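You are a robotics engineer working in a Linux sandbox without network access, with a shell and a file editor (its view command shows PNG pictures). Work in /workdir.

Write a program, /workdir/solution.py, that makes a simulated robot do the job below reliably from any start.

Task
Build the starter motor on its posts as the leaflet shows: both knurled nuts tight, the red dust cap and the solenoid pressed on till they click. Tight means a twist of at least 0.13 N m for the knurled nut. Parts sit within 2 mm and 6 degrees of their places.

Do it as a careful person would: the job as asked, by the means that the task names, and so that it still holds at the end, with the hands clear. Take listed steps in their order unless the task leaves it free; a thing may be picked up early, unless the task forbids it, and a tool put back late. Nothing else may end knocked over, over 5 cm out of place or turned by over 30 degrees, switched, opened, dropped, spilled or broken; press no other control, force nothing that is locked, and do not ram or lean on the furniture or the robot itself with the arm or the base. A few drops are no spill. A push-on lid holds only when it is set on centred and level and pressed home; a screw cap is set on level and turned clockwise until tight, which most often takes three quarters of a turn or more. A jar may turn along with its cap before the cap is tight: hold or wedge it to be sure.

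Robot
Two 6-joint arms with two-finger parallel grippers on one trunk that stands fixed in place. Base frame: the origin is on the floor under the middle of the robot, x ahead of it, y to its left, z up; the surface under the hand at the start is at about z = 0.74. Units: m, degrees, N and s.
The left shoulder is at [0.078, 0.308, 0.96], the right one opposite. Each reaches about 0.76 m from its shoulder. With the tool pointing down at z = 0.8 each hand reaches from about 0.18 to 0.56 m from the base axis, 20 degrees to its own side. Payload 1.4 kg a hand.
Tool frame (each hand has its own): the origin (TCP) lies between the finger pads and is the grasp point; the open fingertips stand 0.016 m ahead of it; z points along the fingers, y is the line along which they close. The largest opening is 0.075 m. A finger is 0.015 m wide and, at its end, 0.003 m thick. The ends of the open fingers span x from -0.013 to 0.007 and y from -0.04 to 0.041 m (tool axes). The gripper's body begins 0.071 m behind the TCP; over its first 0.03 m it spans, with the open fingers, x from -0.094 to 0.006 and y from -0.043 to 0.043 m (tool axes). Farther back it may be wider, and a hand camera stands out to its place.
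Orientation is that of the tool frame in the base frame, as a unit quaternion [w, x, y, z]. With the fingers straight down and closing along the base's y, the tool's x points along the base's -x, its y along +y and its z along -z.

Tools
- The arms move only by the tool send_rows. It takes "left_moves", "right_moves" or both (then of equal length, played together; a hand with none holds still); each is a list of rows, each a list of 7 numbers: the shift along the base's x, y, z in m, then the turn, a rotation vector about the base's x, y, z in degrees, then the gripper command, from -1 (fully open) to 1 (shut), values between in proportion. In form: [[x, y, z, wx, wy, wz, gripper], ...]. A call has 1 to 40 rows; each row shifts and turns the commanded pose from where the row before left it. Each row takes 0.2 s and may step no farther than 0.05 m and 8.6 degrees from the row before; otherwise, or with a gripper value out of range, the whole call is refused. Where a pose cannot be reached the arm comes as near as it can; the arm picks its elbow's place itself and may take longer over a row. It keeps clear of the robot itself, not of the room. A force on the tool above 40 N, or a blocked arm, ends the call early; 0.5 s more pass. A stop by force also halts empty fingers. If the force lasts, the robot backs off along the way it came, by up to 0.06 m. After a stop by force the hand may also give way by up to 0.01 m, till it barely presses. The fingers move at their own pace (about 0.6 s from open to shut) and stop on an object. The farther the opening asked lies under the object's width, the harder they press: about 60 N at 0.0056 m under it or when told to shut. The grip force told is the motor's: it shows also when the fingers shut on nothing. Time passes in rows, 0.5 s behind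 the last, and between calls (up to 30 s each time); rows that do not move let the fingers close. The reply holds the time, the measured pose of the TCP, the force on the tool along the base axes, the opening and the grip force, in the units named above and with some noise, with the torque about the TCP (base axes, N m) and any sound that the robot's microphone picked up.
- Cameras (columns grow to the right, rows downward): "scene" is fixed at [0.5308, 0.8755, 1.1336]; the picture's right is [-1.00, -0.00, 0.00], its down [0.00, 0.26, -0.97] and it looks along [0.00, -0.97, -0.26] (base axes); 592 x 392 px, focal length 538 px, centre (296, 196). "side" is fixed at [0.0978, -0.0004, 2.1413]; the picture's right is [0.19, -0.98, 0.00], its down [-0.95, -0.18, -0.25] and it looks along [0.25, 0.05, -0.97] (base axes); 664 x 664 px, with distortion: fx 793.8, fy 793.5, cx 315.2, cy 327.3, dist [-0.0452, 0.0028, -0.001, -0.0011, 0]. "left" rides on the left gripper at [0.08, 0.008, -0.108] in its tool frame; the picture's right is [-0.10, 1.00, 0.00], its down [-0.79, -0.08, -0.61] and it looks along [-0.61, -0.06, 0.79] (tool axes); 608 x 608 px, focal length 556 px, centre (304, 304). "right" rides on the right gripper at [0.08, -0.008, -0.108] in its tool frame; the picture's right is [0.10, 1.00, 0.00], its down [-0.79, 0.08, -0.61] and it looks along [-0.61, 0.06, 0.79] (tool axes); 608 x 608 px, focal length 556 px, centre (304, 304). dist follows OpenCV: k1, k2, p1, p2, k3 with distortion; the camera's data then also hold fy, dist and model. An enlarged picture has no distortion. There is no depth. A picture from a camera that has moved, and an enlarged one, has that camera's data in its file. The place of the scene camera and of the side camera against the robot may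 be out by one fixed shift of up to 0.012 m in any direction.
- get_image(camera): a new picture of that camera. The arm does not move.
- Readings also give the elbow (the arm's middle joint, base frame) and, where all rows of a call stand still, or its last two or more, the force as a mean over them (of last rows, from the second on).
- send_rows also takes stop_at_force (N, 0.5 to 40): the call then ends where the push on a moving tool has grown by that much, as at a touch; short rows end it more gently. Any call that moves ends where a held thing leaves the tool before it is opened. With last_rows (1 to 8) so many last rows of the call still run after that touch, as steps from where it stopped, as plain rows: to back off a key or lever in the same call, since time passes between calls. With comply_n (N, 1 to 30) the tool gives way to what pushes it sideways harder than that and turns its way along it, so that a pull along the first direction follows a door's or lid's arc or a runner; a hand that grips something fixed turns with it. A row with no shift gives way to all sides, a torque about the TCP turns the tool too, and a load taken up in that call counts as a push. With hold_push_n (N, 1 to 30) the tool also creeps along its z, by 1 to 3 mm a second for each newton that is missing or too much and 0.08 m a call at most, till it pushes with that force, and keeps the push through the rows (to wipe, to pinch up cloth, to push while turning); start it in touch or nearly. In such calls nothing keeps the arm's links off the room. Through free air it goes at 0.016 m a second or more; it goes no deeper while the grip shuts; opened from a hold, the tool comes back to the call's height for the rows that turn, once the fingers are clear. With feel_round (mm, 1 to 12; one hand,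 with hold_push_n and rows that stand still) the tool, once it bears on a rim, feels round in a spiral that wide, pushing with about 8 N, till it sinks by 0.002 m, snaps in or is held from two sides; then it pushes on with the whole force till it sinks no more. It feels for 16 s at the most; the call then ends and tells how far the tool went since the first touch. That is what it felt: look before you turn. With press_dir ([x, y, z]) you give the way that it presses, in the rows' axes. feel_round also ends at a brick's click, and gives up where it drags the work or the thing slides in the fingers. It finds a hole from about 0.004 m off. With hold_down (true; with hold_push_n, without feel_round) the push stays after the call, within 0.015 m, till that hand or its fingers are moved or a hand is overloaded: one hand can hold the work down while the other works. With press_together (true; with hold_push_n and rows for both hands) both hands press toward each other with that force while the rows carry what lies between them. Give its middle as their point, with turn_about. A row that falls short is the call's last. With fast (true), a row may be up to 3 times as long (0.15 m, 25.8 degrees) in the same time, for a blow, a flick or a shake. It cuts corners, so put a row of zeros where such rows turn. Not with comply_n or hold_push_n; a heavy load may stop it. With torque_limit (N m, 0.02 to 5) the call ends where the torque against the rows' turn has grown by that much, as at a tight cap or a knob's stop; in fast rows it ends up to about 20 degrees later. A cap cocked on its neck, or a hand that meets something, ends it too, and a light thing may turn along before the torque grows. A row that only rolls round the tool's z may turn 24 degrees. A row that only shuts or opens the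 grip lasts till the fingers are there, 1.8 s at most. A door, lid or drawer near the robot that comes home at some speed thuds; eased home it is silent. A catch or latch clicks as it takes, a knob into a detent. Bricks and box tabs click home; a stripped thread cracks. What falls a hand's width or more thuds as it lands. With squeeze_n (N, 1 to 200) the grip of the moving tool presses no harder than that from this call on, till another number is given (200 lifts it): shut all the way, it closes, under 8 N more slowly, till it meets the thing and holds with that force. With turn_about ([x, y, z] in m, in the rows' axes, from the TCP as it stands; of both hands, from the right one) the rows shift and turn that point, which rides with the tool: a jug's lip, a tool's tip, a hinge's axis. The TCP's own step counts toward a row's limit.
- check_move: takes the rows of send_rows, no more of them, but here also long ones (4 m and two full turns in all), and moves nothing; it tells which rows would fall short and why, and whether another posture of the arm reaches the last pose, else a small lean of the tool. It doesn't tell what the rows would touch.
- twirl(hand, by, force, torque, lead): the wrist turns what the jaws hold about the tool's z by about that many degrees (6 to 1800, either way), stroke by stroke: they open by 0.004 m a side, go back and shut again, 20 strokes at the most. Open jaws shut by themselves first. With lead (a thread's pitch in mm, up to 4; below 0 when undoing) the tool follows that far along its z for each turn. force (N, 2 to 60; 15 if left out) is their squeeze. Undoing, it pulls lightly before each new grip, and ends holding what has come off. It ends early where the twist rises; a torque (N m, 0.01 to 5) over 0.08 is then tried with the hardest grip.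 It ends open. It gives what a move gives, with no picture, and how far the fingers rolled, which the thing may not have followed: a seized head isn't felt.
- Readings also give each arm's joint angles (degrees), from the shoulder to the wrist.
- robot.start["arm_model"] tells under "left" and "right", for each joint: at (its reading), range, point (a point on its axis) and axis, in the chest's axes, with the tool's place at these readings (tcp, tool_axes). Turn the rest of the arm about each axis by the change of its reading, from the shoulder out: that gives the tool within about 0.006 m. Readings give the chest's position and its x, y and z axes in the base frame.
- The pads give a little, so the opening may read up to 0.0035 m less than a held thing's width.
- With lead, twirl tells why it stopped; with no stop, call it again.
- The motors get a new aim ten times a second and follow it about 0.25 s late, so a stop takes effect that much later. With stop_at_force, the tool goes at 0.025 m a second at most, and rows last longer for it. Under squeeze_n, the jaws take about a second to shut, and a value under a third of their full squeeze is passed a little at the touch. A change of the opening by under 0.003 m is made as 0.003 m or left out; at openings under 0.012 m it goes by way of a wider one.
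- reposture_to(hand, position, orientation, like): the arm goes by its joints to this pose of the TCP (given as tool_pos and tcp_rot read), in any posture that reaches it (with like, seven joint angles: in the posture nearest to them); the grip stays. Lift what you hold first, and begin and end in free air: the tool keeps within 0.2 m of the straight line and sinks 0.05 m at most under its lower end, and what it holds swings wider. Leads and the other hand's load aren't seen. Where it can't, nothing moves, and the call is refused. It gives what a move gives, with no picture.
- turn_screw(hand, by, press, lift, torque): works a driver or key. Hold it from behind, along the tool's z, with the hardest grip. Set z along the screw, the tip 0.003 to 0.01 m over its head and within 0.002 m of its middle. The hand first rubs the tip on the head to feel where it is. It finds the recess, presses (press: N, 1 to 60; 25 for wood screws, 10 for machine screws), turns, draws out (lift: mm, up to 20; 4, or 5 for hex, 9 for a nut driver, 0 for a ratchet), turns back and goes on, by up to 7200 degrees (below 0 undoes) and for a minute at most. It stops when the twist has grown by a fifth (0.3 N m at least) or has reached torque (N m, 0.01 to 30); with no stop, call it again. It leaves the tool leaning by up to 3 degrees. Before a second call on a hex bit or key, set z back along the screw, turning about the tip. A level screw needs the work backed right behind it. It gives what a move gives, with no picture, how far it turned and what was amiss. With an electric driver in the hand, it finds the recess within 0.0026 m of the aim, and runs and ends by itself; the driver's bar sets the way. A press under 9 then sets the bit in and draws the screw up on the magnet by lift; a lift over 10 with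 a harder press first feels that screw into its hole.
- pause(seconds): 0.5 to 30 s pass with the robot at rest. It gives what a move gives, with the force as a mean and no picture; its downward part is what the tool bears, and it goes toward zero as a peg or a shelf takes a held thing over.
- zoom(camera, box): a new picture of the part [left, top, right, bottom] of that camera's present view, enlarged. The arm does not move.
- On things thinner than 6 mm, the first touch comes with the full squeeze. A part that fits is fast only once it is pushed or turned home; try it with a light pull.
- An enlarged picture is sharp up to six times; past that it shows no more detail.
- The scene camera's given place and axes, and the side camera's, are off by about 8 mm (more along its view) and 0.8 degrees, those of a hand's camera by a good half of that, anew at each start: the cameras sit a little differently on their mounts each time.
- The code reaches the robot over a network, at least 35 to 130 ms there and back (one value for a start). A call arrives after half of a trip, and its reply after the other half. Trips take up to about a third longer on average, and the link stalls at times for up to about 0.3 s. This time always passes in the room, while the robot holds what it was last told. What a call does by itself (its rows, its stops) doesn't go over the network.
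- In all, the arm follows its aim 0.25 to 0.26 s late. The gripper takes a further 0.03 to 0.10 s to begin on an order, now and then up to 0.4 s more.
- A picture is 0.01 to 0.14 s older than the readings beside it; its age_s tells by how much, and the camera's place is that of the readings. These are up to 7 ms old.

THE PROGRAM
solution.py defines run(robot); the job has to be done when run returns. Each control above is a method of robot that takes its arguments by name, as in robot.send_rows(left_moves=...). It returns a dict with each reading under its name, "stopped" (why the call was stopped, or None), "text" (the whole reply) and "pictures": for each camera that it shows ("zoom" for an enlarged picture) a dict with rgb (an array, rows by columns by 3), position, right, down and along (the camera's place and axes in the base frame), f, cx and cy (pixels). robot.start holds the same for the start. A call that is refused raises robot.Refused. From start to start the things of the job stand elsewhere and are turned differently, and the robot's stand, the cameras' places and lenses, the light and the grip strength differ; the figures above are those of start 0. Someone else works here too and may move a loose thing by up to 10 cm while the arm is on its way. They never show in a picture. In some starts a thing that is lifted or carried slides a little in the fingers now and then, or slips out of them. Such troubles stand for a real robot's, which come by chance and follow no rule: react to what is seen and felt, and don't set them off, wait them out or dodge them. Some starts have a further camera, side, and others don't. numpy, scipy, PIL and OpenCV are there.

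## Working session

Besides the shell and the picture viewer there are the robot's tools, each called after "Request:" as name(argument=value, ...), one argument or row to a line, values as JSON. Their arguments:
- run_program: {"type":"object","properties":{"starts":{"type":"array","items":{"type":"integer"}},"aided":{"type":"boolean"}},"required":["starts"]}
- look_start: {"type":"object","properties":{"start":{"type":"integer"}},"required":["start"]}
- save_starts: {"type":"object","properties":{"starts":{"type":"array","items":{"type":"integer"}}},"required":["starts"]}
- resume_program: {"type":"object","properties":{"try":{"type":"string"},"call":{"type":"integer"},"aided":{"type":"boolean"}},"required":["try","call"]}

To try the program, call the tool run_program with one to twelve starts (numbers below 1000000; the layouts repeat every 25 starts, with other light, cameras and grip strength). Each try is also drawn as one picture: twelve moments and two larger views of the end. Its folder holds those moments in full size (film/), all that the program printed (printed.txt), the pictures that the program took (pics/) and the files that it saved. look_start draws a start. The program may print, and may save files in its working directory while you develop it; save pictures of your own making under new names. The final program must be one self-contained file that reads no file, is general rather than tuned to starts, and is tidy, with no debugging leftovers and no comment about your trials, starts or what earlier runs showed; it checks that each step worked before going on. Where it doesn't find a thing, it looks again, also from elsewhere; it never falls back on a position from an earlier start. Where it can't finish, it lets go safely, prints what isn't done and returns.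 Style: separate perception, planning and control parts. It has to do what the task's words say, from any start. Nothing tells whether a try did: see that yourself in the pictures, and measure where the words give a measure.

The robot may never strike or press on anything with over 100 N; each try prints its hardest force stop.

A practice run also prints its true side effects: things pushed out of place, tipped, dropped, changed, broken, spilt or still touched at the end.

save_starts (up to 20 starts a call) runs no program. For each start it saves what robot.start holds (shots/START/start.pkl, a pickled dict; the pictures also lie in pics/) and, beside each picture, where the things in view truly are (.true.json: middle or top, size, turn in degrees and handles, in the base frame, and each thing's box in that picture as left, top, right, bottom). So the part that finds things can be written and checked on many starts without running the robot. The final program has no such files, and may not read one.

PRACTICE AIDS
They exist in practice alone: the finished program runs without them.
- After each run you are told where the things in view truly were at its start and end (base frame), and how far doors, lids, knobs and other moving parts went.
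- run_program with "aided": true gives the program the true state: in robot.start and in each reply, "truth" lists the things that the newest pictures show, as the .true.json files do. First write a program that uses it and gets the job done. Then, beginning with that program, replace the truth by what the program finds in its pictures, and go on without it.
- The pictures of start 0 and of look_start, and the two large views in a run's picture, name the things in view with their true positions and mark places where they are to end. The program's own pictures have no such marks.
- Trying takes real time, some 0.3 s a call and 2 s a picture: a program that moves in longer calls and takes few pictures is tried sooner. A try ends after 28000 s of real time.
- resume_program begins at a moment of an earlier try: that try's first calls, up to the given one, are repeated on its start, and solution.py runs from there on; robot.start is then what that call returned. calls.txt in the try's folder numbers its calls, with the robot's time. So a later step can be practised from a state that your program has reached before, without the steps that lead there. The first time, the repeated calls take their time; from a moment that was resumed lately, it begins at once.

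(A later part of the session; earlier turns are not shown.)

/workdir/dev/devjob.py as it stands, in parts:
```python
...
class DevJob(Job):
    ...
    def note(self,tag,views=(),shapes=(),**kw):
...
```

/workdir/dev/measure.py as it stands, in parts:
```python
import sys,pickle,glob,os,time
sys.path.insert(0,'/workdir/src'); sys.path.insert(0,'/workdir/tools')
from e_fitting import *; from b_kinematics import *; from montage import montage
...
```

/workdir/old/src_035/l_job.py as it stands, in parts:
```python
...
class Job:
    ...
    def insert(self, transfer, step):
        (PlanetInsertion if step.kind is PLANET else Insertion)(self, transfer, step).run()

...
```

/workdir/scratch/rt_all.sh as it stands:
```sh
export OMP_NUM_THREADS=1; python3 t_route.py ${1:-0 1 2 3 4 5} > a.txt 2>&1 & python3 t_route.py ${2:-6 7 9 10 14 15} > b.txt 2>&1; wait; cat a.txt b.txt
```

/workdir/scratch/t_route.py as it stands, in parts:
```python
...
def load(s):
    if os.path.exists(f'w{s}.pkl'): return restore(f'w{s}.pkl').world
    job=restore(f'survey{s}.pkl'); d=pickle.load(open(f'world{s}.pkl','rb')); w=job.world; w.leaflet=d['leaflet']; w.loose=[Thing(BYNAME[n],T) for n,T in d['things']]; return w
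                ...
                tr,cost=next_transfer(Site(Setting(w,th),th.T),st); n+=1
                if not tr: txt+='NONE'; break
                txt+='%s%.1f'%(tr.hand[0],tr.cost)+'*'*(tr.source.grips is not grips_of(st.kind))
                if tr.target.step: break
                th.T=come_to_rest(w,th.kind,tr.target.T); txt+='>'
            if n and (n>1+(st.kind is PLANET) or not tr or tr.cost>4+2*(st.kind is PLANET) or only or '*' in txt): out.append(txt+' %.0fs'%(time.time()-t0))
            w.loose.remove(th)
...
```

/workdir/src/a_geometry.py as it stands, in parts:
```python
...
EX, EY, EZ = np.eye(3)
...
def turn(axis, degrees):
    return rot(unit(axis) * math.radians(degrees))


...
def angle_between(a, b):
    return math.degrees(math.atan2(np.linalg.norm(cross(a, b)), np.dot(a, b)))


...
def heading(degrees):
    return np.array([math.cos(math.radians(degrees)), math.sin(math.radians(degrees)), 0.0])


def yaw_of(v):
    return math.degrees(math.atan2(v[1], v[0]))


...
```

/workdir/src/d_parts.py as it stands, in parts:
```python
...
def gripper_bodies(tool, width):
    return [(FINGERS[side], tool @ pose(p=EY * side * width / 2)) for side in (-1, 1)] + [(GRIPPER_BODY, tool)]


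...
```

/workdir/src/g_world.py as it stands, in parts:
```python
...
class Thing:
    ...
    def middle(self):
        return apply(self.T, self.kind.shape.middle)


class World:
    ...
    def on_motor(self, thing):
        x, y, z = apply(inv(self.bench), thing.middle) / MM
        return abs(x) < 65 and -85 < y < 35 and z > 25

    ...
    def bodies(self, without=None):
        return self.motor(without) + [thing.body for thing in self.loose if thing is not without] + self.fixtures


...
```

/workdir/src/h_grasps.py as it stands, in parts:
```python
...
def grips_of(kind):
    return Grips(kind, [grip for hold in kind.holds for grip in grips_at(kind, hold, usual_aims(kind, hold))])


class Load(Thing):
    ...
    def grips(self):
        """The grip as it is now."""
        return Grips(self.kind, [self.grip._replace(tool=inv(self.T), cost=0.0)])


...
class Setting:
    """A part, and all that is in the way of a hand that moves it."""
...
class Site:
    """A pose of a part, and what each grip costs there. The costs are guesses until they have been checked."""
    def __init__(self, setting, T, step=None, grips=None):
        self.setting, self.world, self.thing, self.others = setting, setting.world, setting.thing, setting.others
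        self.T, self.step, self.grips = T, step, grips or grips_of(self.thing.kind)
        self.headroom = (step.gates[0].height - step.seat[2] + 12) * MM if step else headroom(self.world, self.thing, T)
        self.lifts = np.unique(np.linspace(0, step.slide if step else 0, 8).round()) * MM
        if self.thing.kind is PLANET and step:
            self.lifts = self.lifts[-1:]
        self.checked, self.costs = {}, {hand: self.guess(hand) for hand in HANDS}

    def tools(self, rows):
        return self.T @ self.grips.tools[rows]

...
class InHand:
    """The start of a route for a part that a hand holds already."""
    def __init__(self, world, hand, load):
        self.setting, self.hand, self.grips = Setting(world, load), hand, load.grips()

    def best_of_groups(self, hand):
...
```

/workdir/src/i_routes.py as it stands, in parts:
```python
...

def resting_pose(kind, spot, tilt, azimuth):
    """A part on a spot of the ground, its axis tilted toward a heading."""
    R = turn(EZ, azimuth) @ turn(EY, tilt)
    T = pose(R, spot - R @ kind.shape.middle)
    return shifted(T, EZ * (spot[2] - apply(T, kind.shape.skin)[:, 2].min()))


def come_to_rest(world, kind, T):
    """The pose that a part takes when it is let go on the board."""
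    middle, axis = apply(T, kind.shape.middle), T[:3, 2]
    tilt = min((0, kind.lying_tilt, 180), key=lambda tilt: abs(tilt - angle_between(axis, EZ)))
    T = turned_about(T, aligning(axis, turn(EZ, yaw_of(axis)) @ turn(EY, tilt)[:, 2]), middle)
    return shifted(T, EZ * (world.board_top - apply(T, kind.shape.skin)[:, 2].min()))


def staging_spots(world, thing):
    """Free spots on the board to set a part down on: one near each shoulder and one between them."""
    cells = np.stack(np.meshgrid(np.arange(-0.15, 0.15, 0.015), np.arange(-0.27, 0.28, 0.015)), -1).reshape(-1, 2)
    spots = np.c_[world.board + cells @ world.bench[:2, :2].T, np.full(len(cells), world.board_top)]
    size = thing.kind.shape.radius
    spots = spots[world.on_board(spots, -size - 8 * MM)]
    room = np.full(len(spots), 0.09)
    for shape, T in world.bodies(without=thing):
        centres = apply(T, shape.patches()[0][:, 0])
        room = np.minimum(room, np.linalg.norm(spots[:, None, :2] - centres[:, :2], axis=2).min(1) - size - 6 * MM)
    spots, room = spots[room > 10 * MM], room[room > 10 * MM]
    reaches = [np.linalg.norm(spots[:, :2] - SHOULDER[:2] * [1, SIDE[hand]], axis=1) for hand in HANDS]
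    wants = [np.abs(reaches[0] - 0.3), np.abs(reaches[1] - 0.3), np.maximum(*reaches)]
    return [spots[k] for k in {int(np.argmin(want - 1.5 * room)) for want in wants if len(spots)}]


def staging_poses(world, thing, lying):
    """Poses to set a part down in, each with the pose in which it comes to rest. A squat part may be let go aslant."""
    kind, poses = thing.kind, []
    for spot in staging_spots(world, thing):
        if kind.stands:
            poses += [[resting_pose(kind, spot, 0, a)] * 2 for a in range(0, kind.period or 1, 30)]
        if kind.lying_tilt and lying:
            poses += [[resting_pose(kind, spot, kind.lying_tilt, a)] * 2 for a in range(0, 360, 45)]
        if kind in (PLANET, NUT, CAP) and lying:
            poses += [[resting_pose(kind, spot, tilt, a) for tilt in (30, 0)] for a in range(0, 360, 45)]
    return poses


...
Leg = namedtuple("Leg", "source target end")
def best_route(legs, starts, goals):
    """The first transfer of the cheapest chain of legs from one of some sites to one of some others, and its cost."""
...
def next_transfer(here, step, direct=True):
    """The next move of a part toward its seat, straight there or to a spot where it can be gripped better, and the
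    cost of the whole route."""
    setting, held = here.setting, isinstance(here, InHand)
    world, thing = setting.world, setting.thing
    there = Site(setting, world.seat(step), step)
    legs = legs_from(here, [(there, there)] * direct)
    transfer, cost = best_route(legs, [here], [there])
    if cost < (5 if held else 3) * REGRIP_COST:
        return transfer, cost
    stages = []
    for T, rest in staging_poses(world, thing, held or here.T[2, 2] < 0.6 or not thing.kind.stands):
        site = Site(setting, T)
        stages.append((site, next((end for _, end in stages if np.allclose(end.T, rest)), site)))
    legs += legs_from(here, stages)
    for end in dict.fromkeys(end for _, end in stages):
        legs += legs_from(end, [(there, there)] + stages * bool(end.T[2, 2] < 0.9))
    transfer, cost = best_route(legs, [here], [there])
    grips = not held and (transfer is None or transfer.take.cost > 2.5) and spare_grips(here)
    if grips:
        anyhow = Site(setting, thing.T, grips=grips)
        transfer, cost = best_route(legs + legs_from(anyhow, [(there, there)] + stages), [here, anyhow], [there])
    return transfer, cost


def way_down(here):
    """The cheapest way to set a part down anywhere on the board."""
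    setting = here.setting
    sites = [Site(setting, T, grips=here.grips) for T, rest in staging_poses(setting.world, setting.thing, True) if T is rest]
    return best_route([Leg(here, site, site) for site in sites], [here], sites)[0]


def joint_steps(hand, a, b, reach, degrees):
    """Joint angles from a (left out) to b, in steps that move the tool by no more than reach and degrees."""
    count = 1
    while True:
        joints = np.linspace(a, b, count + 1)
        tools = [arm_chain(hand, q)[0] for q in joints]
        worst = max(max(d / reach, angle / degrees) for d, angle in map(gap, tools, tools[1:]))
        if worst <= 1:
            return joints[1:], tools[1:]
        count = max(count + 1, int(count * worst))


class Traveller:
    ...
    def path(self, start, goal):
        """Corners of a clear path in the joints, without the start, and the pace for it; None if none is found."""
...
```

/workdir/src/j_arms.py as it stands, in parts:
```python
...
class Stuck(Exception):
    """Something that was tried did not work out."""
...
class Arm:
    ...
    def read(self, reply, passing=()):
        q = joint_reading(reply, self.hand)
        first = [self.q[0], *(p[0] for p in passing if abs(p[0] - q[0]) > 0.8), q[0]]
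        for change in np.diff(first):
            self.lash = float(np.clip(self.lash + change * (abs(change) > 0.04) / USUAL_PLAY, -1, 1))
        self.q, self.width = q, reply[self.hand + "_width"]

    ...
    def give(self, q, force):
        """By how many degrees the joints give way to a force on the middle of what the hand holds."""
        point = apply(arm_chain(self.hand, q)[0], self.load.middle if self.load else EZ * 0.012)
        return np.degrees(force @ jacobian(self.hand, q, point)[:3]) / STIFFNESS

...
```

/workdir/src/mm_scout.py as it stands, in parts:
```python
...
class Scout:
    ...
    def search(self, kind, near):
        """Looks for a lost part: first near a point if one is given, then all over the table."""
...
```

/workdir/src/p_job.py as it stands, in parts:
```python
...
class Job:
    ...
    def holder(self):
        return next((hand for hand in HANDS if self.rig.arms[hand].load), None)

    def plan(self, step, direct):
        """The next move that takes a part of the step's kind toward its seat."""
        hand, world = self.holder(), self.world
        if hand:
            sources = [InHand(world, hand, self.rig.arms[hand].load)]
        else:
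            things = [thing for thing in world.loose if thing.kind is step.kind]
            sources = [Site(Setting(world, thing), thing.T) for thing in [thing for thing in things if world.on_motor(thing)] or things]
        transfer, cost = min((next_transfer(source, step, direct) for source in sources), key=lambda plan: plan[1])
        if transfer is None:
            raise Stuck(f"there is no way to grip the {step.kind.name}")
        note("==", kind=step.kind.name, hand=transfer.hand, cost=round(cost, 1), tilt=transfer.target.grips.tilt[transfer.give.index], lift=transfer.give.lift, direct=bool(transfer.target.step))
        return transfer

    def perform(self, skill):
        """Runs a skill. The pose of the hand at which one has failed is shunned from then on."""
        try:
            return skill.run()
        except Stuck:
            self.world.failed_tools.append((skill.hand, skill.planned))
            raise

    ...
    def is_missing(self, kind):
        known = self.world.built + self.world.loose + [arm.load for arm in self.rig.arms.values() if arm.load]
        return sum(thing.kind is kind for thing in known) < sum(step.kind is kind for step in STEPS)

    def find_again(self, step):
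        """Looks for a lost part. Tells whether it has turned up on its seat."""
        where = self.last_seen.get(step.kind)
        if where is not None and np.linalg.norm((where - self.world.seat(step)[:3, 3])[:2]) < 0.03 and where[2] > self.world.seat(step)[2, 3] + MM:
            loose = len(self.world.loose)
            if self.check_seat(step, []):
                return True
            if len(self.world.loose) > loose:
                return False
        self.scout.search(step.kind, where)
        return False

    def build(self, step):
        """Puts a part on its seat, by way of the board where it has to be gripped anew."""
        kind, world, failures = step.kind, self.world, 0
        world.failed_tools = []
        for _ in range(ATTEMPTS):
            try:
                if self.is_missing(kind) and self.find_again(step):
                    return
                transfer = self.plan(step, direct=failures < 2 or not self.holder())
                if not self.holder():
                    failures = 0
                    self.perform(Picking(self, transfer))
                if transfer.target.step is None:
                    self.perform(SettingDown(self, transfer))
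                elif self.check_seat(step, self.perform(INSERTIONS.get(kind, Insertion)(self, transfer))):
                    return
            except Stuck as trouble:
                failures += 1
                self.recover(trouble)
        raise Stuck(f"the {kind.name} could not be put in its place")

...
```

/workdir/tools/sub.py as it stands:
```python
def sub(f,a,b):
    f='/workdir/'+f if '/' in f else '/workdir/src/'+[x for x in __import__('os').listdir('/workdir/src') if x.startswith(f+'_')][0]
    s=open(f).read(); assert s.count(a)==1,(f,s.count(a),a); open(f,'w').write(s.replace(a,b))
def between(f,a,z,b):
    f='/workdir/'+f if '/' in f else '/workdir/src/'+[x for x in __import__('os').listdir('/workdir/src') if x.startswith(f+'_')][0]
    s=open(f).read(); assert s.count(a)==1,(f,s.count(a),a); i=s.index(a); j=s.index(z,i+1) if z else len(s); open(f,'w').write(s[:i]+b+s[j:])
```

```bash
cd /workdir; cat src/d_parts.py; cat src/k_sight.py
```

```text
from c_solids import *
from collections import namedtuple

TABLE_HEIGHT, BOARD_THICKNESS = 0.74, 12 * MM
BOARD_HALF, BOARD_MIDDLE = np.array([0.15, 0.275]), np.array([24.7, -14.85, -0.8]) * MM
STUD, SEAT, PIN_CIRCLE = 38.0, -58.0, 13.7
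FULL_OPENING = 75 * MM
FINGER_SECTIONS = np.array([(16, 5.4, -5.45, 2.7), (5.5, 5.6, -14.9, 4.35), (-14.5, 7.4, -28.9, 6.55),
                            (-36, 7.4, -51.4, 15.6), (-51.5, 7.4, -77.4, 22), (-71, 7.4, -96, 25)])


def finger_shape(side):
    """A finger in the tool frame, its pad at y = 0. Each section gives z, front x, back x and thickness."""
    outlines = [[(front, 0, z), (front, side * thick, z), (back, side * thick, z), (back, 0, z)]
                for z, front, back, thick in FINGER_SECTIONS]
    return Shape([Block(a, b, "black") for a, b in zip(outlines, outlines[1:])])


FINGERS = {side: finger_shape(side) for side in (-1, 1)}
GRIPPER_BODY = Shape([box(-95, 7, -46, 46, -91, -67, "black"), box(-93, -73, -16, 16, -112, -91, "black"),
                      Tube(29, -195, -91, "black", at=(-44, 0))])
CAMERA_BODY = Shape([box(-20, 76, -12, 12, -131, -119, "black"),
                     Block(*([(x, y, z) for x, z in ((89, -105), (104, -120), (85, -139), (70, -124))]
                             for y in (-22, 22)), "black")])


def gripper_bodies(tool, width):
    return [(FINGERS[side], tool @ pose(p=EY * side * width / 2)) for side in (-1, 1)] + [(GRIPPER_BODY, tool)]


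def housing_shape():
    """The housing on its posts. Its frame is the bench frame: z up from the board along the motor's axis."""
    slot, seat_slot, seat = (-90, 27), (90, 45), (0, SEAT)
    solids = [Tube(32, 53, 63, "steel", 26.25, (0.4, 0.5, 0, 1.2), notch=slot),
              Tube(32, 43, 53, "steel", 19.75, (0.5, 0.4), notch=slot),
              Tube(26.25, 43, 54, "steel", 18.55, (0, 0, 0, 1.2), notch=slot),
              Tube(22.4, 7.6, 43, "steel", 18.55, (1,)), Tube(18.55, 7.6, 11, "steel", 5.5),
              Tube(23, 54, 63, "steel", 11.35, (0.4, 0.4, 0, 1.2), at=seat, notch=seat_slot),
              Tube(23, 43, 54, "steel", 5.6, (0.5, 0.4), at=seat, notch=seat_slot),
              Tube(9.9, -0.8, 43, "black", at=(0, -64))]
    for k in (-1, 1):
        post = (k * 53, 0)
        solids += [Tube(2.9, 54, 170, "steel", bevels=(0, 1), at=(k * STUD, 0)), Tube(9.9, -0.8, 43, "black", at=post),
                   Tube(10.95, 43, 54, "steel", 5.4, (0.4, 0.4), at=post),
                   Tube(5, 43, 56, "steel", bevels=(0, 1), at=post),
                   box(k * 30, k * 46, -9.05, 9.05, 43, 54, "steel"), box(k * 6.6, k * 15.5, -41, -28, 43, 62.7, "steel")]
    return Shape(solids, slot=SLOT)


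SLOT = box(-6.55, 6.55, -56, -16, 45, 63.5, "steel")
HOUSING = housing_shape()
BOARD_TOP = Shape([box(-150, 150, -275, 275, -1.2, -1, "board").placed(pose(p=BOARD_MIDDLE))])

# A place to grip: its width and extent along the part's axis (mm), where its middle lies in the tool's x and y
# (mm), and the turns about the part's axis at which it exists (None: all round).
Hold = namedtuple("Hold", "width z0 z1 at turns", defaults=((0, 0), None))


class Kind:
    """A kind of part. period is the turn after which it looks the same (0: any); flips: the same upside down."""

    def __init__(self, name, solids, holds, grams, period=0, flips=False, squeeze=40, stands=True, lying_tilt=90):
        self.name, self.shape, self.holds = name, Shape(solids), holds
        self.grams, self.period, self.flips, self.squeeze = grams, period, flips, squeeze
        self.stands, self.lying_tilt = stands, lying_tilt
        self.height = self.shape.skin[:, 2].max()


def fork_solids():
    solids = [box(-12, 31.5, -4, 4, 0, 4.3, "white"), box(-0.25, 7.3, -6.1, 6.1, 4.3, 16, "white"),
              prism([(-11.8, 8.2), (-11.8, -8.2), (-15.7, -3.65), (-15.7, 3.65)], 0, 4.3, "white")]
    for k in (-1, 1):
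        solids += [prism([(-31.5, k * 15.1), (-19.5, k * 15.1), (-22.7, k * 11.6), (-31.5, k * 11.6)], 0, 4.3, "white"),
                   prism([(-19.5, k * 15.1), (-11.8, k * 8.2), (-15.7, k * 3.65), (-22.7, k * 11.6)], 0, 4.3, "white")]
    return solids


def walls(width, z0, z1, radius):
    return [Hold(width, z0, z1, (0, k * radius)) for k in (-1, 1)]


QUARTERS, THIRDS = (0, 90, 180, 270), (0, 120, 240)
PINION = Kind("pinion drive", [Tube(13, 0, 14, "dark", 5.3, rough=1.2), Tube(18, 14, 34, "brass", 5.3, (0.4, 0.4)),
                               Tube(11, 34, 42, "dark", 5.25, (0, 0.3, 0, 1.5))],
              [Hold(22, 34, 42), Hold(36, 14, 34)], 180)
FORK = Kind("shift fork", fork_solids(),
            [Hold(7.55, 4.3, 16, (0, -3.5), (90,)), Hold(7.55, 4.3, 16, (0, 3.5), (270,)),
             Hold(12.2, 4.3, 16, (3.5, 0), (0,)), Hold(12.2, 4.3, 16, (-3.5, 0), (180,))], 5, period=360,
            lying_tilt=0)
RING = Kind("ring gear", [Tube(26, 0, 3.2, "blue", 5.3, (1.2, 0, 0, 1.5)), Tube(26, 3.2, 20, "blue", 22.2, (0, 0.4, 0, 1)),
                          Tube(22.2, 3.2, 16, "blue", 21.4, rough=0.5)], [Hold(52, 1.5, 20), *walls(3.8, 5, 20, 24.1)], 55)
CARRIER = Kind("planet carrier", [Tube(5, 0, 56, "steel", bevels=(1,)), Tube(18.7, 56, 59, "steel", bevels=(0.3, 0.3))]
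               + [Tube(2.2, 59, 67, "steel", bevels=(0, 0.6), at=heading(a)[:2] * PIN_CIRCLE) for a in THIRDS],
               [Hold(37.4, 56, 59), Hold(10, 1, 56)], 50, period=120, stands=False, lying_tilt=76)
PLANET = Kind("planet gear", [Tube(8.5, 0, 8, "dark", 2.68, rough=0.4)], [Hold(16, 0, 8)], 10, flips=True, squeeze=25)
COVER = Kind("gear cover plate", [Tube(22, 0, 3, "brass", 5.5, (1,)), Tube(26, 3, 5, "brass", 5.5, (0.3, 0.3)),
                                  Tube(10, 5, 13, "brass", 5.5, (0, 0.3, 0, 1.5))], [Hold(20, 5, 13)], 80,
             lying_tilt=0)
ARMATURE = Kind("armature", [Tube(5.3, 0, 9, "dark", rough=0.5), Tube(5, 9, 24.5, "steel"),
                             Tube(18.7, 24.5, 32, "copper", rough=0.5), Tube(21.2, 32, 64, "dark", rough=0.4),
                             Tube(18.7, 64, 71, "copper", rough=0.5), Tube(12.3, 71, 87, "copper", rough=0.3),
                             Tube(4, 87, 102, "steel", bevels=(0, 1.2))],
                [Hold(24.6, 71, 87), Hold(42.4, 32, 64), Hold(8, 87, 101)], 480, squeeze=60, stands=False)
LABEL = Label(30.1, 31.3, 51.6, 180, 50)
FRAME = Kind("field frame", [Tube(30, 0, 80, "black", 26.36, (0.4, 0.4, 1.2, 1.2)),
                             Tube(26.36, 14, 66, "black", 22.2, (0, 0, 1.2, 1.2)), LABEL],
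             [Hold(60, 0, 80), *walls(3.64, 66, 80, 28.2)], 460, period=360, squeeze=60)
BRUSH_PLATE = Kind("brush plate", [Tube(26, 0, 3, "brown", 13.2, (1,)), Tube(30, 3, 5.3, "brown", 13.2, (0.3, 0.3))]
                   + [box(14.6, 23.6, -5, 5, 5.3, 14, "gold", yaw=a) for a in QUARTERS]
                   + [box(12.8, 14.6, -3.7, 3.7, 7.5, 13, "black", yaw=a) for a in QUARTERS],
                   [Hold(47.2, 5.3, 14, turns=QUARTERS), Hold(60, 3, 5.3)], 30, period=90, lying_tilt=0)
BRACKET = Kind("end bracket", [Tube(30, 0, 10, "steel", 26.5, (0.4, 0.3)), Tube(30, 10, 14, "steel", 4.26, (0.3, 0.4)),
                               Tube(10, 14, 24, "steel", 4.26, (0, 0.4))]
               + [Tube(8, 7, 14, "steel", 3.4, (0.3, 0.3), at=(k * STUD, 0), notch=(90 + 90 * k, 40)) for k in (-1, 1)]
               + [box(k * 28, k * 33, -6.5, 6.5, 7, 14, "steel") for k in (-1, 1)],
               [Hold(20, 14, 24), Hold(60, 0, 14)], 90, period=180, lying_tilt=0)
CAP = Kind("dust cap", [Tube(13, 0, 9.5, "red", 10, (0.3, 0.2)), Tube(13, 9.5, 12, "red", 0, (0.2, 1))],
           [Hold(26, 0, 11)], 5, squeeze=20)
NUT = Kind("knurled nut", [Tube(6.8, 0, 1.2, "gold", 3.3, (0, 0, 1.1)), Tube(8.85, 1.2, 12, "gold", 3.2, rough=0.25)],
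           [Hold(18, 1, 12)], 15, squeeze=25)
PLUNGER = Kind("solenoid plunger", [Tube(11, 0, 34, "steel", bevels=(0.5, 1.3)), Tube(4, 34, 45, "steel", bevels=(0, 1.2))],
               [Hold(22, 0, 33), Hold(8, 34, 44)], 60)
SPRING = Kind("return spring", [Tube(6.2, 0, 20.6, "dark", 5, rough=0.3)], [Hold(12.6, 0, 20.6)], 5, flips=True, squeeze=15)
SOLENOID = Kind("solenoid", [Tube(21, 0, 48, "brass", 11.3, (0.4, 0.4, 2)), Tube(20, 48, 62, "black", 0, (0, 1.8))]
                + [prism([heading(a)[:2] * 6.8 + (k * 10, 0) for a in range(0, 360, 60)], 62, 65.5, "copper") for k in (-1, 1)]
                + [Tube(3.3, 65.5, 73, "copper", at=(k * 10, 0)) for k in (-1, 1)], [Hold(42, 0, 48)], 300, period=180, squeeze=60)
HOLDERS = Shape([Tube(13.7, -0.8, top, "white", 5.5, (0, 0.5, 0, 0.8), at=at) for at, top in (((133.2, -80.3), 40.7), ((124.5, 120.1), 20.7))])
LEAFLET = Shape([Block(*([(x + dx, y, z) for x, y, z in ((0, -210, 2), (0, 210, 2), (149, 210, 259), (149, -210, 259))]
                         for dx in (4, 0)), "white")])
KINDS = (PINION, FORK, RING, CARRIER, PLANET, COVER, ARMATURE, FRAME, BRUSH_PLATE, BRACKET, CAP, NUT, PLUNGER, SPRING,
         SOLENOID)

# A tight spot on a part's way down: the height of its foot there, the height on the part that meets the spot, the
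# play (all mm), and whether the spot belongs to the step's base rather than to the housing.
Gate = namedtuple("Gate", "height lead play on_base", defaults=(False,))
# A step of the leaflet. seat: x, y, z (mm) and turn of the part in the bench frame. slide: how far above its seat
# the part is guided well enough to be let go. base: an earlier part, with play of its own, that this one goes onto.
# tilts: how the tool may lean against the part's axis.
ANY_TILT = -180, 180
Step = namedtuple("Step", "kind seat gates slide base tilts", defaults=(None, ANY_TILT))
STEPS = [Step(PINION, (0, 0, 11, 0), [Gate(40, 14, 1.7)], 22),
         Step(FORK, (0, -27.3, 46, -90), [Gate(58.7, 4, 0.9)], 8),
         Step(RING, (0, 0, 54, 0), [Gate(63, 0, 2.0)], 4),
         Step(CARRIER, (0, 0, 3, 0), [Gate(57.2, 0, 2.2)], 36),
         *[Step(PLANET, (*heading(a)[:2] * PIN_CIRCLE, 62, 0), [Gate(74, 0, 1.5, True), Gate(70, 0, 0.9, True)], 10, CARRIER,
                (-45, -10)) for a in THIRDS],
         Step(COVER, (0, 0, 71, 0), [Gate(74, 0, 1.8)], 0),
         Step(ARMATURE, (0, 0, 62, 0), [Gate(84, 0, 1.6)], 0),
         Step(FRAME, (0, 0, 63, 0), [Gate(170, 0, 4), Gate(112, 14, 2.2, True), Gate(76, 0, 1.5)], 4, ARMATURE),
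         Step(BRUSH_PLATE, (0, 0, 140, 45), [Gate(170, 0, 4), Gate(149, 0, 1.0, True)], 0, ARMATURE),
         Step(BRACKET, (0, 0, 145, 0), [Gate(163, 7, 1.3)], 4),
         Step(CAP, (0, 0, 160, 0), [Gate(169, 0, 1.0)], 0),
         *[Step(NUT, (k * STUD, 0, 159, 0), [Gate(170, 0, 1.2)], 0) for k in (1, -1)],
         Step(PLUNGER, (0, SEAT, 54, 0), [Gate(63, 0, 1.7)], 3),
         Step(SPRING, (0, SEAT, 88.7, 0), [Gate(99.7, 0, 1.9, True)], 4, PLUNGER),
         Step(SOLENOID, (0, SEAT, 63, 0), [Gate(110, 0, 4, True), Gate(88, 0, 2.5, True)], 0, PLUNGER)]


def seat_pose(step):
    return pose(turn(EZ, step.seat[3]), np.array(step.seat[:3]) * MM)
from j_arms import *


def other(hand):
    return HANDS[1 - HANDS.index(hand)]


def is_seated(kind, T, seat):
    x, y, z, *_ = motion_between(seat, T, seat[:3, 3]) / MM
    return math.hypot(x, y) < 2.3 and z < 1.7 and angle_between(T[:3, 2], EZ) < 4.5


class Sight:
    """Takes pictures with the hands' cameras and measures in them."""

    def __init__(self, robot, rig, calibration, world):
        self.robot, self.rig, self.calibration, self.world = robot, rig, calibration, world
        self.lenses, self.balances = {hand: view_of(robot.start["pictures"][hand]) for hand in HANDS}, {}

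    def would_show(self, hand, tool, width, thing):
        """The share of a loose part that a hand's camera would see from a pose."""
        lens = self.lenses[hand]
        view = View(lens.rgb, lens.f, lens.centre, tool @ self.calibration.mount(hand))
        points = apply(thing.T, thing.kind.shape.skin[::len(thing.kind.shape.skin) // 60 + 1])
        occluders = self.world.bodies(without=thing) + gripper_bodies(tool, width)
        return (view.shows(view.project(points), 25) & ~hidden(view.eye, points, occluders)).mean()

    def picture(self, hand, around=None, radius=0.0):
        """A view from a hand's camera, enlarged to a radius round a point where that gains much."""
        camera = self.calibration.camera(self.rig.arms[hand].posture)
        lens, picture = self.lenses[hand], None
        if around is not None:
            whole = View(lens.rgb, lens.f, lens.centre, camera)
            half = max(radius / whole.pixel_size(around), lens.size.min() / 8)
            if half < 0.36 * lens.size.min():
                middle = np.clip(whole.project(around), half, lens.size - half)
                picture = self.robot.zoom(camera=hand, box=np.r_[middle - half, middle + half].tolist())["pictures"]["zoom"]
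        if picture is None:
            picture = self.robot.get_image(camera=hand)["pictures"][hand]
        view = view_of(picture, self.calibration.camera(self.rig.arms[hand].posture))
        view.posture, view.balance = self.rig.arms[hand].posture, self.balances.get(hand)
        view.doubt_point = view.eye + view.camera[:3, 2] * 0.15 if around is None else around
        view.doubt = self.calibration.doubt(view.posture, view.doubt_point)
        view.hands = self.hands(hand)
        return view

    def hands(self, hand):
        """The hands as far as they can hide things from the camera of one of them."""
        return [body for side in (hand, other(hand)) for body in self.rig.bodies(side)[:3]] + [(CAMERA_BODY, self.rig.tool(other(hand)))]

    def loads(self):
        return [body for hand in HANDS for body in self.rig.bodies(hand)[3:]]

    def learn_fingers(self, hand, view):
        camera = self.calibration.mount(hand)
        fit = fit_fingers(View(view.rgb, view.f, view.centre, camera), self.rig.arms[hand].width,
                          1 + 2.5 * self.calibration.mount_spread(hand))
        return fit.score > 0.7 and self.calibration.learn_mount(hand, camera, fit)

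    def search_housing(self, view):
        """Finds the housing in a view though it may be far from where it is expected."""
        bench, starts = self.calibration.bench(), []
        middle = apply(bench, HOUSING.middle)
        reach = min(6 + 3 * math.sqrt(self.calibration.doubt(view.posture, middle).diagonal()[:3].max()) / MM, 80)
        for roll, scale in itertools.product((-5, -2.5, 0, 2.5, 5), (0.9, 0.95, 1, 1.05, 1.1)) if reach > 15 else [(0, 1)]:
            T = shifted(turned_about(bench, turn(middle - view.eye, roll), middle), (middle - view.eye) * (scale - 1))
            merit, shift = slide_search(HOUSING, T, view, reach, grain=1.5, most=200)
            starts.append((merit, swung(T, view, shift, apply(T, HOUSING.middle))))
        starts.sort(key=lambda start: -start[0])
        fit = max((fit_pose(HOUSING, T, [view], stiffness(30, 6), slack=5) for _, T in starts[:3]), key=lambda fit: fit.score)
        return fit_pose(HOUSING, fit.T, [view], stiffness(30, 6), slack=1, most=1200)

    def learn_housing(self, view):
        """Calibrates with a view of the bare housing. Tells whether it showed the housing well."""
        self.place(view, sure=True)
        if len(seen_edges(HOUSING, self.calibration.bench(), view)[0]) < 250:
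            return False
        fit = self.search_housing(view)
        note("housing", hand=view.posture.hand, fit=fit, moved=motion_between(self.calibration.bench(), fit.T, fit.point))
        return fit.score > 0.55 and fit.count > 250 and self.calibration.learn_bench(view, fit)

    def learn_board(self, view):
        """Calibrates with the edges of the board that a view shows: first those of its colour, then all."""
        self.place(view, sure=True)
        bench = self.calibration.bench()
        occluders = [(HOUSING, bench)]
        points = seen_edges(BOARD_TOP, bench, view, occluders)[0]
        if len(points) < 25:
            return False
        blue = cv2.resize(paint_map(view, "board") // 2 + 60, tuple(view.size.tolist()))
        coloured = View(np.dstack([blue] * 3), view.f, view.centre, view.camera)
        coloured.hands = view.hands
        fit = fit_pose(BOARD_TOP, bench, [coloured], stiffness(10, 1.5), occluders, 9, points.mean(0), finest=2)
        fit = fit_pose(BOARD_TOP, fit.T, [view], stiffness(30, 6), occluders, 1.5, points.mean(0))
        note("board", hand=view.posture.hand, fit=fit, moved=motion_between(bench, fit.T, fit.point))
        return fit.score > 0.6 and self.calibration.learn_bench(view, fit)

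    def place(self, view, sure=False):
        """Gives a view, taken with the hand open, the pose that the calibration now makes of its posture."""
        view.camera = self.calibration.camera(view.posture)
        view.doubt_point = view.eye + view.camera[:3, 2] * 0.3
        view.doubt = np.zeros((6, 6)) if sure else self.calibration.doubt(view.posture, view.doubt_point)
        view.hands = gripper_bodies(self.calibration.tool(view.posture), FULL_OPENING) + view.hands[3:]

    def anchor(self, view, without=None):
        """Corrects a view's pose, and with it its hand's, by where it shows the motor. Tells whether it could."""
        world, shape, arm = self.world, self.world.motor_shape(without), self.rig.arms[view.posture.hand]
        doubt, view.doubt = view.doubt, np.zeros((6, 6))
        pivot = apply(inv(world.bench), view.doubt_point)
        occluders = self.loads() + [thing.body for thing in world.loose] + world.fixtures
        occluders += [(thing.kind.shape, world.bench @ thing.T) for thing in world.built
                      if thing.kind in LOOSELY_SEATED or thing is without]
        expected = inv(arm.fix) @ world.bench
        _, shift = slide_search(shape, expected, view, 5, occluders, grain=0.5, most=400)
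        start = swung(expected, view, shift, view.doubt_point)
        fit = fit_pose(shape, start, [view], np.linalg.inv(4 * doubt), occluders, 1.5, pivot, world.bench, most=1200)
        view.anchored = fit.score > 0.52 and fit.count > 80
        view.doubt = fit.covariance(view.doubt_point) if view.anchored else doubt
        if view.anchored:
            arm.fix = world.bench @ inv(fit.T)
        view.camera, view.hands = arm.fix @ view.camera, self.hands(view.posture.hand)
        view.anchor_score = fit.score
        return view.anchored

    def follow_motor(self, view):
        """Looks for the motor farther afield, in case the board has slid. Tells whether it was found."""
        world, shape, starts = self.world, self.world.motor_shape(), []
        for yaw in range(-12, 13, 3):
            T = world.bench @ pose(turn(EZ, yaw))
            merit, shift = slide_search(shape, T, view, 45, self.loads(), grain=1.0, most=300)
            starts.append((merit, slid(T, view, shift, view.doubt_point, level=True)))
        starts.sort(key=lambda start: -start[0])
        fit = max((fit_pose(shape, T, [view], stiffness((10, 10, 0.1), (0.05, 0.05, 4)), self.loads(), 4) for _, T in starts[:3]),
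                  key=lambda fit: fit.score)
        note("motor", [view], [(shape, fit.seen_at)], fit=fit, moved=motion_between(world.bench, fit.T, world.bench[:3, 3]))
        found = fit.score > max(0.5, view.anchor_score + 0.15) and fit.count > 150
        if found:
            world.slide_board(pose(turn(EZ, yaw_of(fit.T[:3, 0])), [*fit.T[:2, 3], world.bench[2, 3]]))
        return found

    def motor_views(self, hands, point, without=None):
        """Views of a point of the motor, placed by the motor itself, less a part whose place is in doubt."""
        views = [self.picture(hand, point, 0.07) for hand in hands]
        if not any([self.anchor(view, without) for view in views]) and any(self.follow_motor(view) for view in views[::-1]):
            for view in views:
                self.anchor(view, without)
        return views

    def measure_load(self, hand, views, steady):
        """Measures how a part lies in the hand. Unless it has been steady since the last look, it may have slid far."""
        load, tool = self.rig.arms[hand].load, self.rig.tool(hand)
        shape, expected, pads = load.kind.shape, tool @ load.T, apply(tool, EZ * 10 * MM)
        occluders = self.world.motor()
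        prior = stiffness((2, 0.7, 2), (1.5, 4, 2.5), tool[:3, :3])

        def fit(start):
            return fit_pose(shape, start, views, prior, occluders, 2.0, apply(inv(start), pads), most=900)

        def merit(found):
            distance, angle = gap(found.T, expected)
            return found.score - 0.004 * angle - 4 * distance

        best = fit(expected)
        if not steady or best.score < load.score - 0.1:
            shifts = np.array([(x, 0, z) for x in range(-12, 13, 2) for z in range(-10, 19, 2)]) @ tool[:3, :3].T * MM
            poses = poses_near(expected, pads, shifts, [turn(tool[:3, 1], a) for a in range(-24, 25, 4)])
            for start in likeliest_poses(shape, poses, views, occluders, 1.2):
                if gap(start, best.T)[0] > 2 * MM or gap(start, best.T)[1] > 3:
                    best = max(best, fit(start), key=lambda found: merit(found) + 0.03 * (found is best))
        return best

    def measure_seated(self, kind, seat, views):
        """Measures a part that should be on its seat but may have stuck above it, have tipped or have turned."""
        occluders = self.loads() + self.world.motor()
        middle = apply(seat, kind.shape.middle)

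        def fit(start):
            return fit_pose(kind.shape, start, views, stiffness((1, 1, 2), (2.5, 2.5, 8)), occluders, 1.5)

        def merit(found):
            return found.score * min(found.count / 60, 1) - 8 * gap(found.T, seat)[0] - 0.003 * angle_between(found.T[:3, 2], EZ)

        starts = [shifted(seat, EZ * up * MM) for up in (0, 3, 6, 10)]
        starts += [seat @ pose(turn(EZ, a)) for a in range(-45, 61, 15) if a and kind in (CARRIER, BRUSH_PLATE)]
        best = max(map(fit, starts), key=merit)
        if best.score < 0.62 or gap(best.T, seat)[0] > 1.5 * MM:
            shifts = np.array(list(itertools.product(range(-6, 7, 2), range(-6, 7, 2), range(0, 15, 2)))) * MM
            turns = [np.eye(3)] + [turn(heading(a), tilt) for tilt in (7, 14) for a in range(0, 360, 45)]
            poses = poses_near(shifted(seat, EZ * 4 * MM), middle + EZ * 4 * MM, shifts - EZ * 4 * MM, turns)
            best = max(best, *map(fit, likeliest_poses(kind.shape, poses, views, occluders, 1.2)), key=merit)
        return best

    def measure_nut(self, nut, views):
        """Measures how high a nut is on its stud. It may have gone down since it was last seen."""
        T, occluders = self.world.bench @ nut.T, self.world.motor(without=nut)
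        return max((fit_pose(NUT.shape, shifted(T, -EZ * down * MM), views, stiffness((0.3, 0.3, 2), 1), occluders, 1.0)
                    for down in (0, 1.5, 3, 4.5, 6)), key=lambda fit: fit.score)

    def measure_built(self, thing, views):
        """Measures anew a part of the motor that has play, where the views show it."""
        occluders = self.loads() + self.world.motor(without=thing)
        prior = stiffness(0.3, (0.3, 0.3, 4) if thing.kind is CARRIER else (1.5, 1.5, 4))
        fit = fit_pose(thing.kind.shape, self.world.bench @ thing.T, views, prior, occluders, 1.2, EZ * 10 * MM, most=900)
        if fit.score > 0.45 and fit.count > 40:
            thing.T = inv(self.world.bench) @ fit.T
        return fit

    def measure_thing(self, thing, view, reach):
        """Measures a loose part that may be off by reach (mm), as it lies on the ground."""
        shape = thing.kind.shape
        occluders = self.loads() + self.world.bodies(without=thing)
        _, shift = slide_search(shape, thing.T, view, reach, occluders, grain=0.5, most=300)
        start = swung(thing.T, view, shift, thing.middle)
        prior = stiffness((4, 4, 0.7), (3, 3, 6))
        return fit_pose(shape, start, [view], prior, occluders, 2.5, expected=thing.T, most=900)
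```

```bash
cd /workdir; cat tools/sub.py; cat > scratch/ed1.py <<'EOF'
import sys; sys.path.insert(0,'/workdir/tools')
from sub import *
sub('i_','''def resting_pose(kind, spot, tilt, azimuth):
    """A part on a spot of the ground, its axis tilted toward a heading."""
    R = turn(EZ, azimuth) @ turn(EY, tilt)
''','''def resting_pose(kind, spot, tilt, azimuth, up=-EX):
    """A part on a spot of the ground, its axis tilted toward a heading, with one of its own sides turned up."""
    R = turn(EZ, azimuth) @ turn(EY, tilt) @ turn(EZ, 180 - yaw_of(up))
''')
sub('i_','''def staging_spots(world, thing):
    """Free spots on the board to set a part down on: one near each shoulder and one between them."""''','''def staging_spots(world, thing, shunned):
    """Spots on the board, clear of all and of some more bodies: one near each shoulder and one between them."""''')
sub('i_','''    for shape, T in world.bodies(without=thing):
        centres''','''    for shape, T in world.bodies(without=thing) + list(shunned):
        centres''')
sub('i_','''def staging_poses(world, thing, lying):
    """Poses to set a part down in, each with the pose in which it comes to rest. A squat part may be let go aslant."""
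    kind, poses = thing.kind, []
    for spot in staging_spots(world, thing):''','''def staging_poses(here, lying, shunned=()):
    """Poses to set a part down in, each with the pose in which it comes to rest. A squat part may be let go aslant."""
    kind, poses = here.setting.thing.kind, []
    for spot in staging_spots(here.setting.world, here.setting.thing, shunned):''')
sub('i_','resting_pose(kind, spot, kind.lying_tilt, a)] * 2','resting_pose(kind, spot, kind.lying_tilt, a, here.up)] * 2')
sub('i_','staging_poses(world, thing, held or here.T[2, 2] < 0.6 or not thing.kind.stands)','staging_poses(here, held or here.T[2, 2] < 0.6 or not thing.kind.stands)')
between('/workdir/src/i_routes.py','def way_down(here):','def joint_steps(','''def way_down(here, shunned=()):
    """The cheapest way to set a part down anywhere on the board, upright if that can be."""
    for lying in (False, True):
        sites = [Site(here.setting, T, grips=here.grips) for T, rest in staging_poses(here, lying, shunned) if T is rest]
        transfer = best_route([Leg(here, site, site) for site in sites], [here], sites)[0]
        if transfer:
            return transfer
    return None


def clearing_move(world, thing, step):
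    """The move that takes a neighbour out of the way of a part that can't be got at as things lie."""
    def distance(rival):
        return np.linalg.norm((rival.middle - thing.middle)[:2]) + 0.1 * (not rival.kind.stands)

    rest = copy.copy(world)
    for rival in sorted((rival for rival in world.loose if rival is not thing and distance(rival) < 0.3), key=distance):
        rest.loose = [some for some in rest.loose if some is not rival]
        transfer = next_transfer(Site(Setting(rest, thing), thing.T), step)[0]
        if transfer:
            tool = transfer.source.tools(transfer.take.index)
            move = way_down(Site(Setting(world, rival), rival.T), gripper_bodies(tool, FULL_OPENING) + [(CAMERA_BODY, tool)])
            if move:
                return move
            rest.loose.append(rival)
    return None


''')
sub('h_','''        self.T, self.step, self.grips = T, step, grips or grips_of(self.thing.kind)
''','''        self.T, self.up, self.step, self.grips = T, T[2, :3], step, grips or grips_of(self.thing.kind)
''')
sub('h_','''        self.setting, self.hand, self.grips = Setting(world, load), hand, load.grips()
''','''        self.setting, self.hand, self.grips, self.up = Setting(world, load), hand, load.grips(), -load.T[2, :3]
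''')
EOF
python3 scratch/ed1.py; head -20 src/a_geometry.py; grep -n "def yaw_of" -A3 src/a_geometry.py
```

```text
def sub(f,a,b):
    f='/workdir/'+f if '/' in f else '/workdir/src/'+[x for x in __import__('os').listdir('/workdir/src') if x.startswith(f+'_')][0]
    s=open(f).read(); assert s.count(a)==1,(f,s.count(a),a); open(f,'w').write(s.replace(a,b))
def between(f,a,z,b):
    f='/workdir/'+f if '/' in f else '/workdir/src/'+[x for x in __import__('os').listdir('/workdir/src') if x.startswith(f+'_')][0]
    s=open(f).read(); assert s.count(a)==1,(f,s.count(a),a); i=s.index(a); j=s.index(z,i+1) if z else len(s); open(f,'w').write(s[:i]+b+s[j:])
import copy
import functools
import itertools
import math

import cv2
import numpy as np
from scipy.spatial.transform import Rotation

from devnote import note

MM = 1e-3
EX, EY, EZ = np.eye(3)


def unit(v):
    v = np.asarray(v, float)
    return v / max(np.linalg.norm(v), 1e-12)


94:def yaw_of(v):
95-    return math.degrees(math.atan2(v[1], v[0]))
96-
97-Traceback (most recent call last):
  File "/workdir/scratch/ed1.py", line 3, in <module>
    sub('i_','''def resting_pose(kind, spot, tilt, azimuth):
    ~~~^^^^^^^^^^^^^^^^^^^^^^^^^^^^^^^^^^^^^^^^^^^^^^^^^^^^^
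        """A part on a spot of the ground, its axis tilted toward a heading."""
        ^^^^^^^^^^^^^^^^^^^^^^^^^^^^^^^^^^^^^^^^^^^^^^^^^^^^^^^^^^^^^^^^^^^^^^^
    ...<3 lines>...
        R = turn(EZ, azimuth) @ turn(EY, tilt) @ turn(EZ, 180 - yaw_of(up))
        ^^^^^^^^^^^^^^^^^^^^^^^^^^^^^^^^^^^^^^^^^^^^^^^^^^^^^^^^^^^^^^^^^^^
    ''')
    ^^^^
  File "/workdir/tools/sub.py", line 2, in sub
    f='/workdir/'+f if '/' in f else '/workdir/src/'+[x for x in __import__('os').listdir('/workdir/src') if x.startswith(f+'_')][0]
                                                     ~~~~~~~~~~~~~~~~~~~~~~~~~~~~~~~~~~~~~~~~~~~~~~~~~~~~~~~~~~~~~~~~~~~~~~~~~~~~^^^
IndexError: list index out of range
```

```bash
cd /workdir; sed -i "s/sub('i_'/sub('i'/; s/sub('h_'/sub('h'/" scratch/ed1.py; python3 scratch/ed1.py; cat > scratch/ed2.py <<'EOF'
import sys; sys.path.insert(0,'/workdir/tools')
from sub import *
between('p','    def plan(self, step, direct):','    def perform(self','''    def plan(self, step, direct):
        """The next move that takes a part of the step's kind toward its seat, or else another out of its way."""
        hand, world = self.holder(), self.world
        if hand:
            here = InHand(world, hand, self.rig.arms[hand].load)
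            transfer = (here.setting.thing.kind is step.kind and next_transfer(here, step, direct)[0]) or way_down(here)
        else:
            things = [thing for thing in world.loose if thing.kind is step.kind]
            things = [thing for thing in things if world.on_motor(thing)] or things
            plans = [next_transfer(Site(Setting(world, thing), thing.T), step) for thing in things]
            transfer = min(plans, key=lambda plan: plan[1])[0] or clearing_move(world, things[0], step)
        if transfer is None:
            raise Stuck(f"there is no way to grip the {step.kind.name}")
        note("==", kind=transfer.target.thing.kind.name, hand=transfer.hand, cost=round(transfer.cost, 1), tilt=transfer.target.grips.tilt[transfer.give.index], lift=transfer.give.lift, direct=bool(transfer.target.step))
        return transfer

''')
sub('p','''        where = self.last_seen.get(step.kind)
''','''        where = self.last_seen.pop(step.kind, None)
''')
sub('p','''                if self.is_missing(kind) and self.find_again(step):
                    return
''','''                for lost in [lost for lost in self.last_seen if lost is not kind]:
                    self.scout.search(lost, self.last_seen.pop(lost))
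                if self.is_missing(kind) and self.find_again(step):
                    return
''')
sub('p','direct=failures < 2 or not self.holder())','direct=failures < 2)')
sub('scratch/t_route.py','''                if not tr: txt+='NONE'; break
''','''                if not tr:
                    tr=clearing_move(w,th,st)
                    if not tr: txt+='NONE'; break
                    r=tr.target.thing; r.T=come_to_rest(w,r.kind,tr.target.T); txt+='[%s %s%.1f to %s t%.0f]*'%(r.kind.name,tr.hand[0],tr.cost,(r.middle[:2]/MM).round(),angle_between(r.T[:3,2],EZ)); continue
''')
EOF
python3 scratch/ed2.py; cd scratch; time sh rt_all.sh "5 0 1 2 3 4" "9 15 10 6 7 14"
```

```text
Traceback (most recent call last):
  File "/workdir/scratch/t_route.py", line 22, in <module>
    tr=clearing_move(w,th,st)
       ^^^^^^^^^^^^^
NameError: name 'clearing_move' is not defined
Traceback (most recent call last):
  File "/workdir/scratch/t_route.py", line 22, in <module>
    tr=clearing_move(w,th,st)
       ^^^^^^^^^^^^^
NameError: name 'clearing_move' is not definedTraceback (most recent call last):
  File "/workdir/scratch/ed1.py", line 25, in <module>
    between('/workdir/src/i_routes.py','def way_down(here):','def joint_steps(','''def way_down(here, shunned=()):
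    ~~~~~~~^^^^^^^^^^^^^^^^^^^^^^^^^^^^^^^^^^^^^^^^^^^^^^^^^^^^^^^^^^^^^^^^^^^^^^^^^^^^^^^^^^^^^^^^^^^^^^^^^^^^^^^
        """The cheapest way to set a part down anywhere on the board, upright if that can be."""
        ^^^^^^^^^^^^^^^^^^^^^^^^^^^^^^^^^^^^^^^^^^^^^^^^^^^^^^^^^^^^^^^^^^^^^^^^^^^^^^^^^^^^^^^^
    ...<25 lines>...
    
    
    ''')
    ^^^^
  File "/workdir/tools/sub.py", line 6, in between
    s=open(f).read(); assert s.count(a)==1,(f,s.count(a),a); i=s.index(a); j=s.index(z,i+1) if z else len(s); open(f,'w').write(s[:i]+b+s[j:])
      ~~~~^^^
FileNotFoundError: [Errno 2] No such file or directory: '/workdir//workdir/src/i_routes.py'

real	0m20.512s
user	0m29.130s
sys	0m1.080s
```

```bash
cd /workdir; python3 - <<'EOF'
s=open('scratch/ed1.py').read()
head=s[:s.index("sub('i'")]
rest=s[s.index("between('/workdir/src"):].replace("'/workdir/src/i_routes.py'","'i'")
exec(head+rest)
EOF
cd scratch; time sh rt_all.sh "5 0 1 2 3 4" "9 15 10 6 7 14"
```

```text
207 MB 5 [436.   2.] 47s fork(573,20 t0):r4.1* 6s | plane(571,147 t0):[field frame l1.0 to [371. 122.] t0]*l5.5 17s | sprin(621,-19 t123):NONE 2s
216 MB 0 [479.  10.] 31s pinio(492,-342 t90):r5.1 1s | fork(687,-175 t0):r1.9>r3.1 4s | frame(719,211 t90):l2.6>r1.6 5s | solen(583,0 t90):r2.6>r2.0 6s
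216 MB 1 [419.   4.] 39s fork(550,217 t0):l1.8>l2.7 6s | plane(604,-180 t90):r4.0>r4.1>r3.8 12s
217 MB 2 [436.  51.] 27s frame(635,295 t15):l1.7>l0.8 7s
217 MB 3 [432. 152.] 35s sprin(631,229 t90):l2.7* 3s
225 MB 4 [414.  55.] 35s cap(423,-262 t180):r2.7>r1.8 11s
205 MB 9 [423.  52.] 39s plane(582,-12 t0):[field frame l1.0 to [ 461. -114.] t0]*l8.5*>l3.7 17s | plung(264,-200 t90):r2.8>r1.7 5s
210 MB 15 [480. 108.] 37s fork(689,324 t0):l2.0>l2.6 4s | frame(709,132 t90):l3.5>r2.3>l1.0 8s | solen(639,-60 t90):r1.7>r1.9 4s
212 MB 10 [466.  53.] 31s frame(697,122 t90):l2.3>r3.1 4s
212 MB 6 [430. 109.] 40s fork(601,145 t0):l3.0*>l2.5 10s | ring(314,418 t173):l2.3>r2.0 5s | carri(474,-213 t76):r4.7 1s | solen(583,-224 t90):r1.8>r1.4 5s
212 MB 7 [383.   6.] 34s solen(584,-195 t90):r4.6* 4s
213 MB 14 [430. 104.] 34s ring(635,273 t0):l1.9>l2.5 4s | nut(277,-84 t180):r3.6*>r2.5 6s
real	3m37.068s
user	7m3.830s
sys	0m2.367s
```

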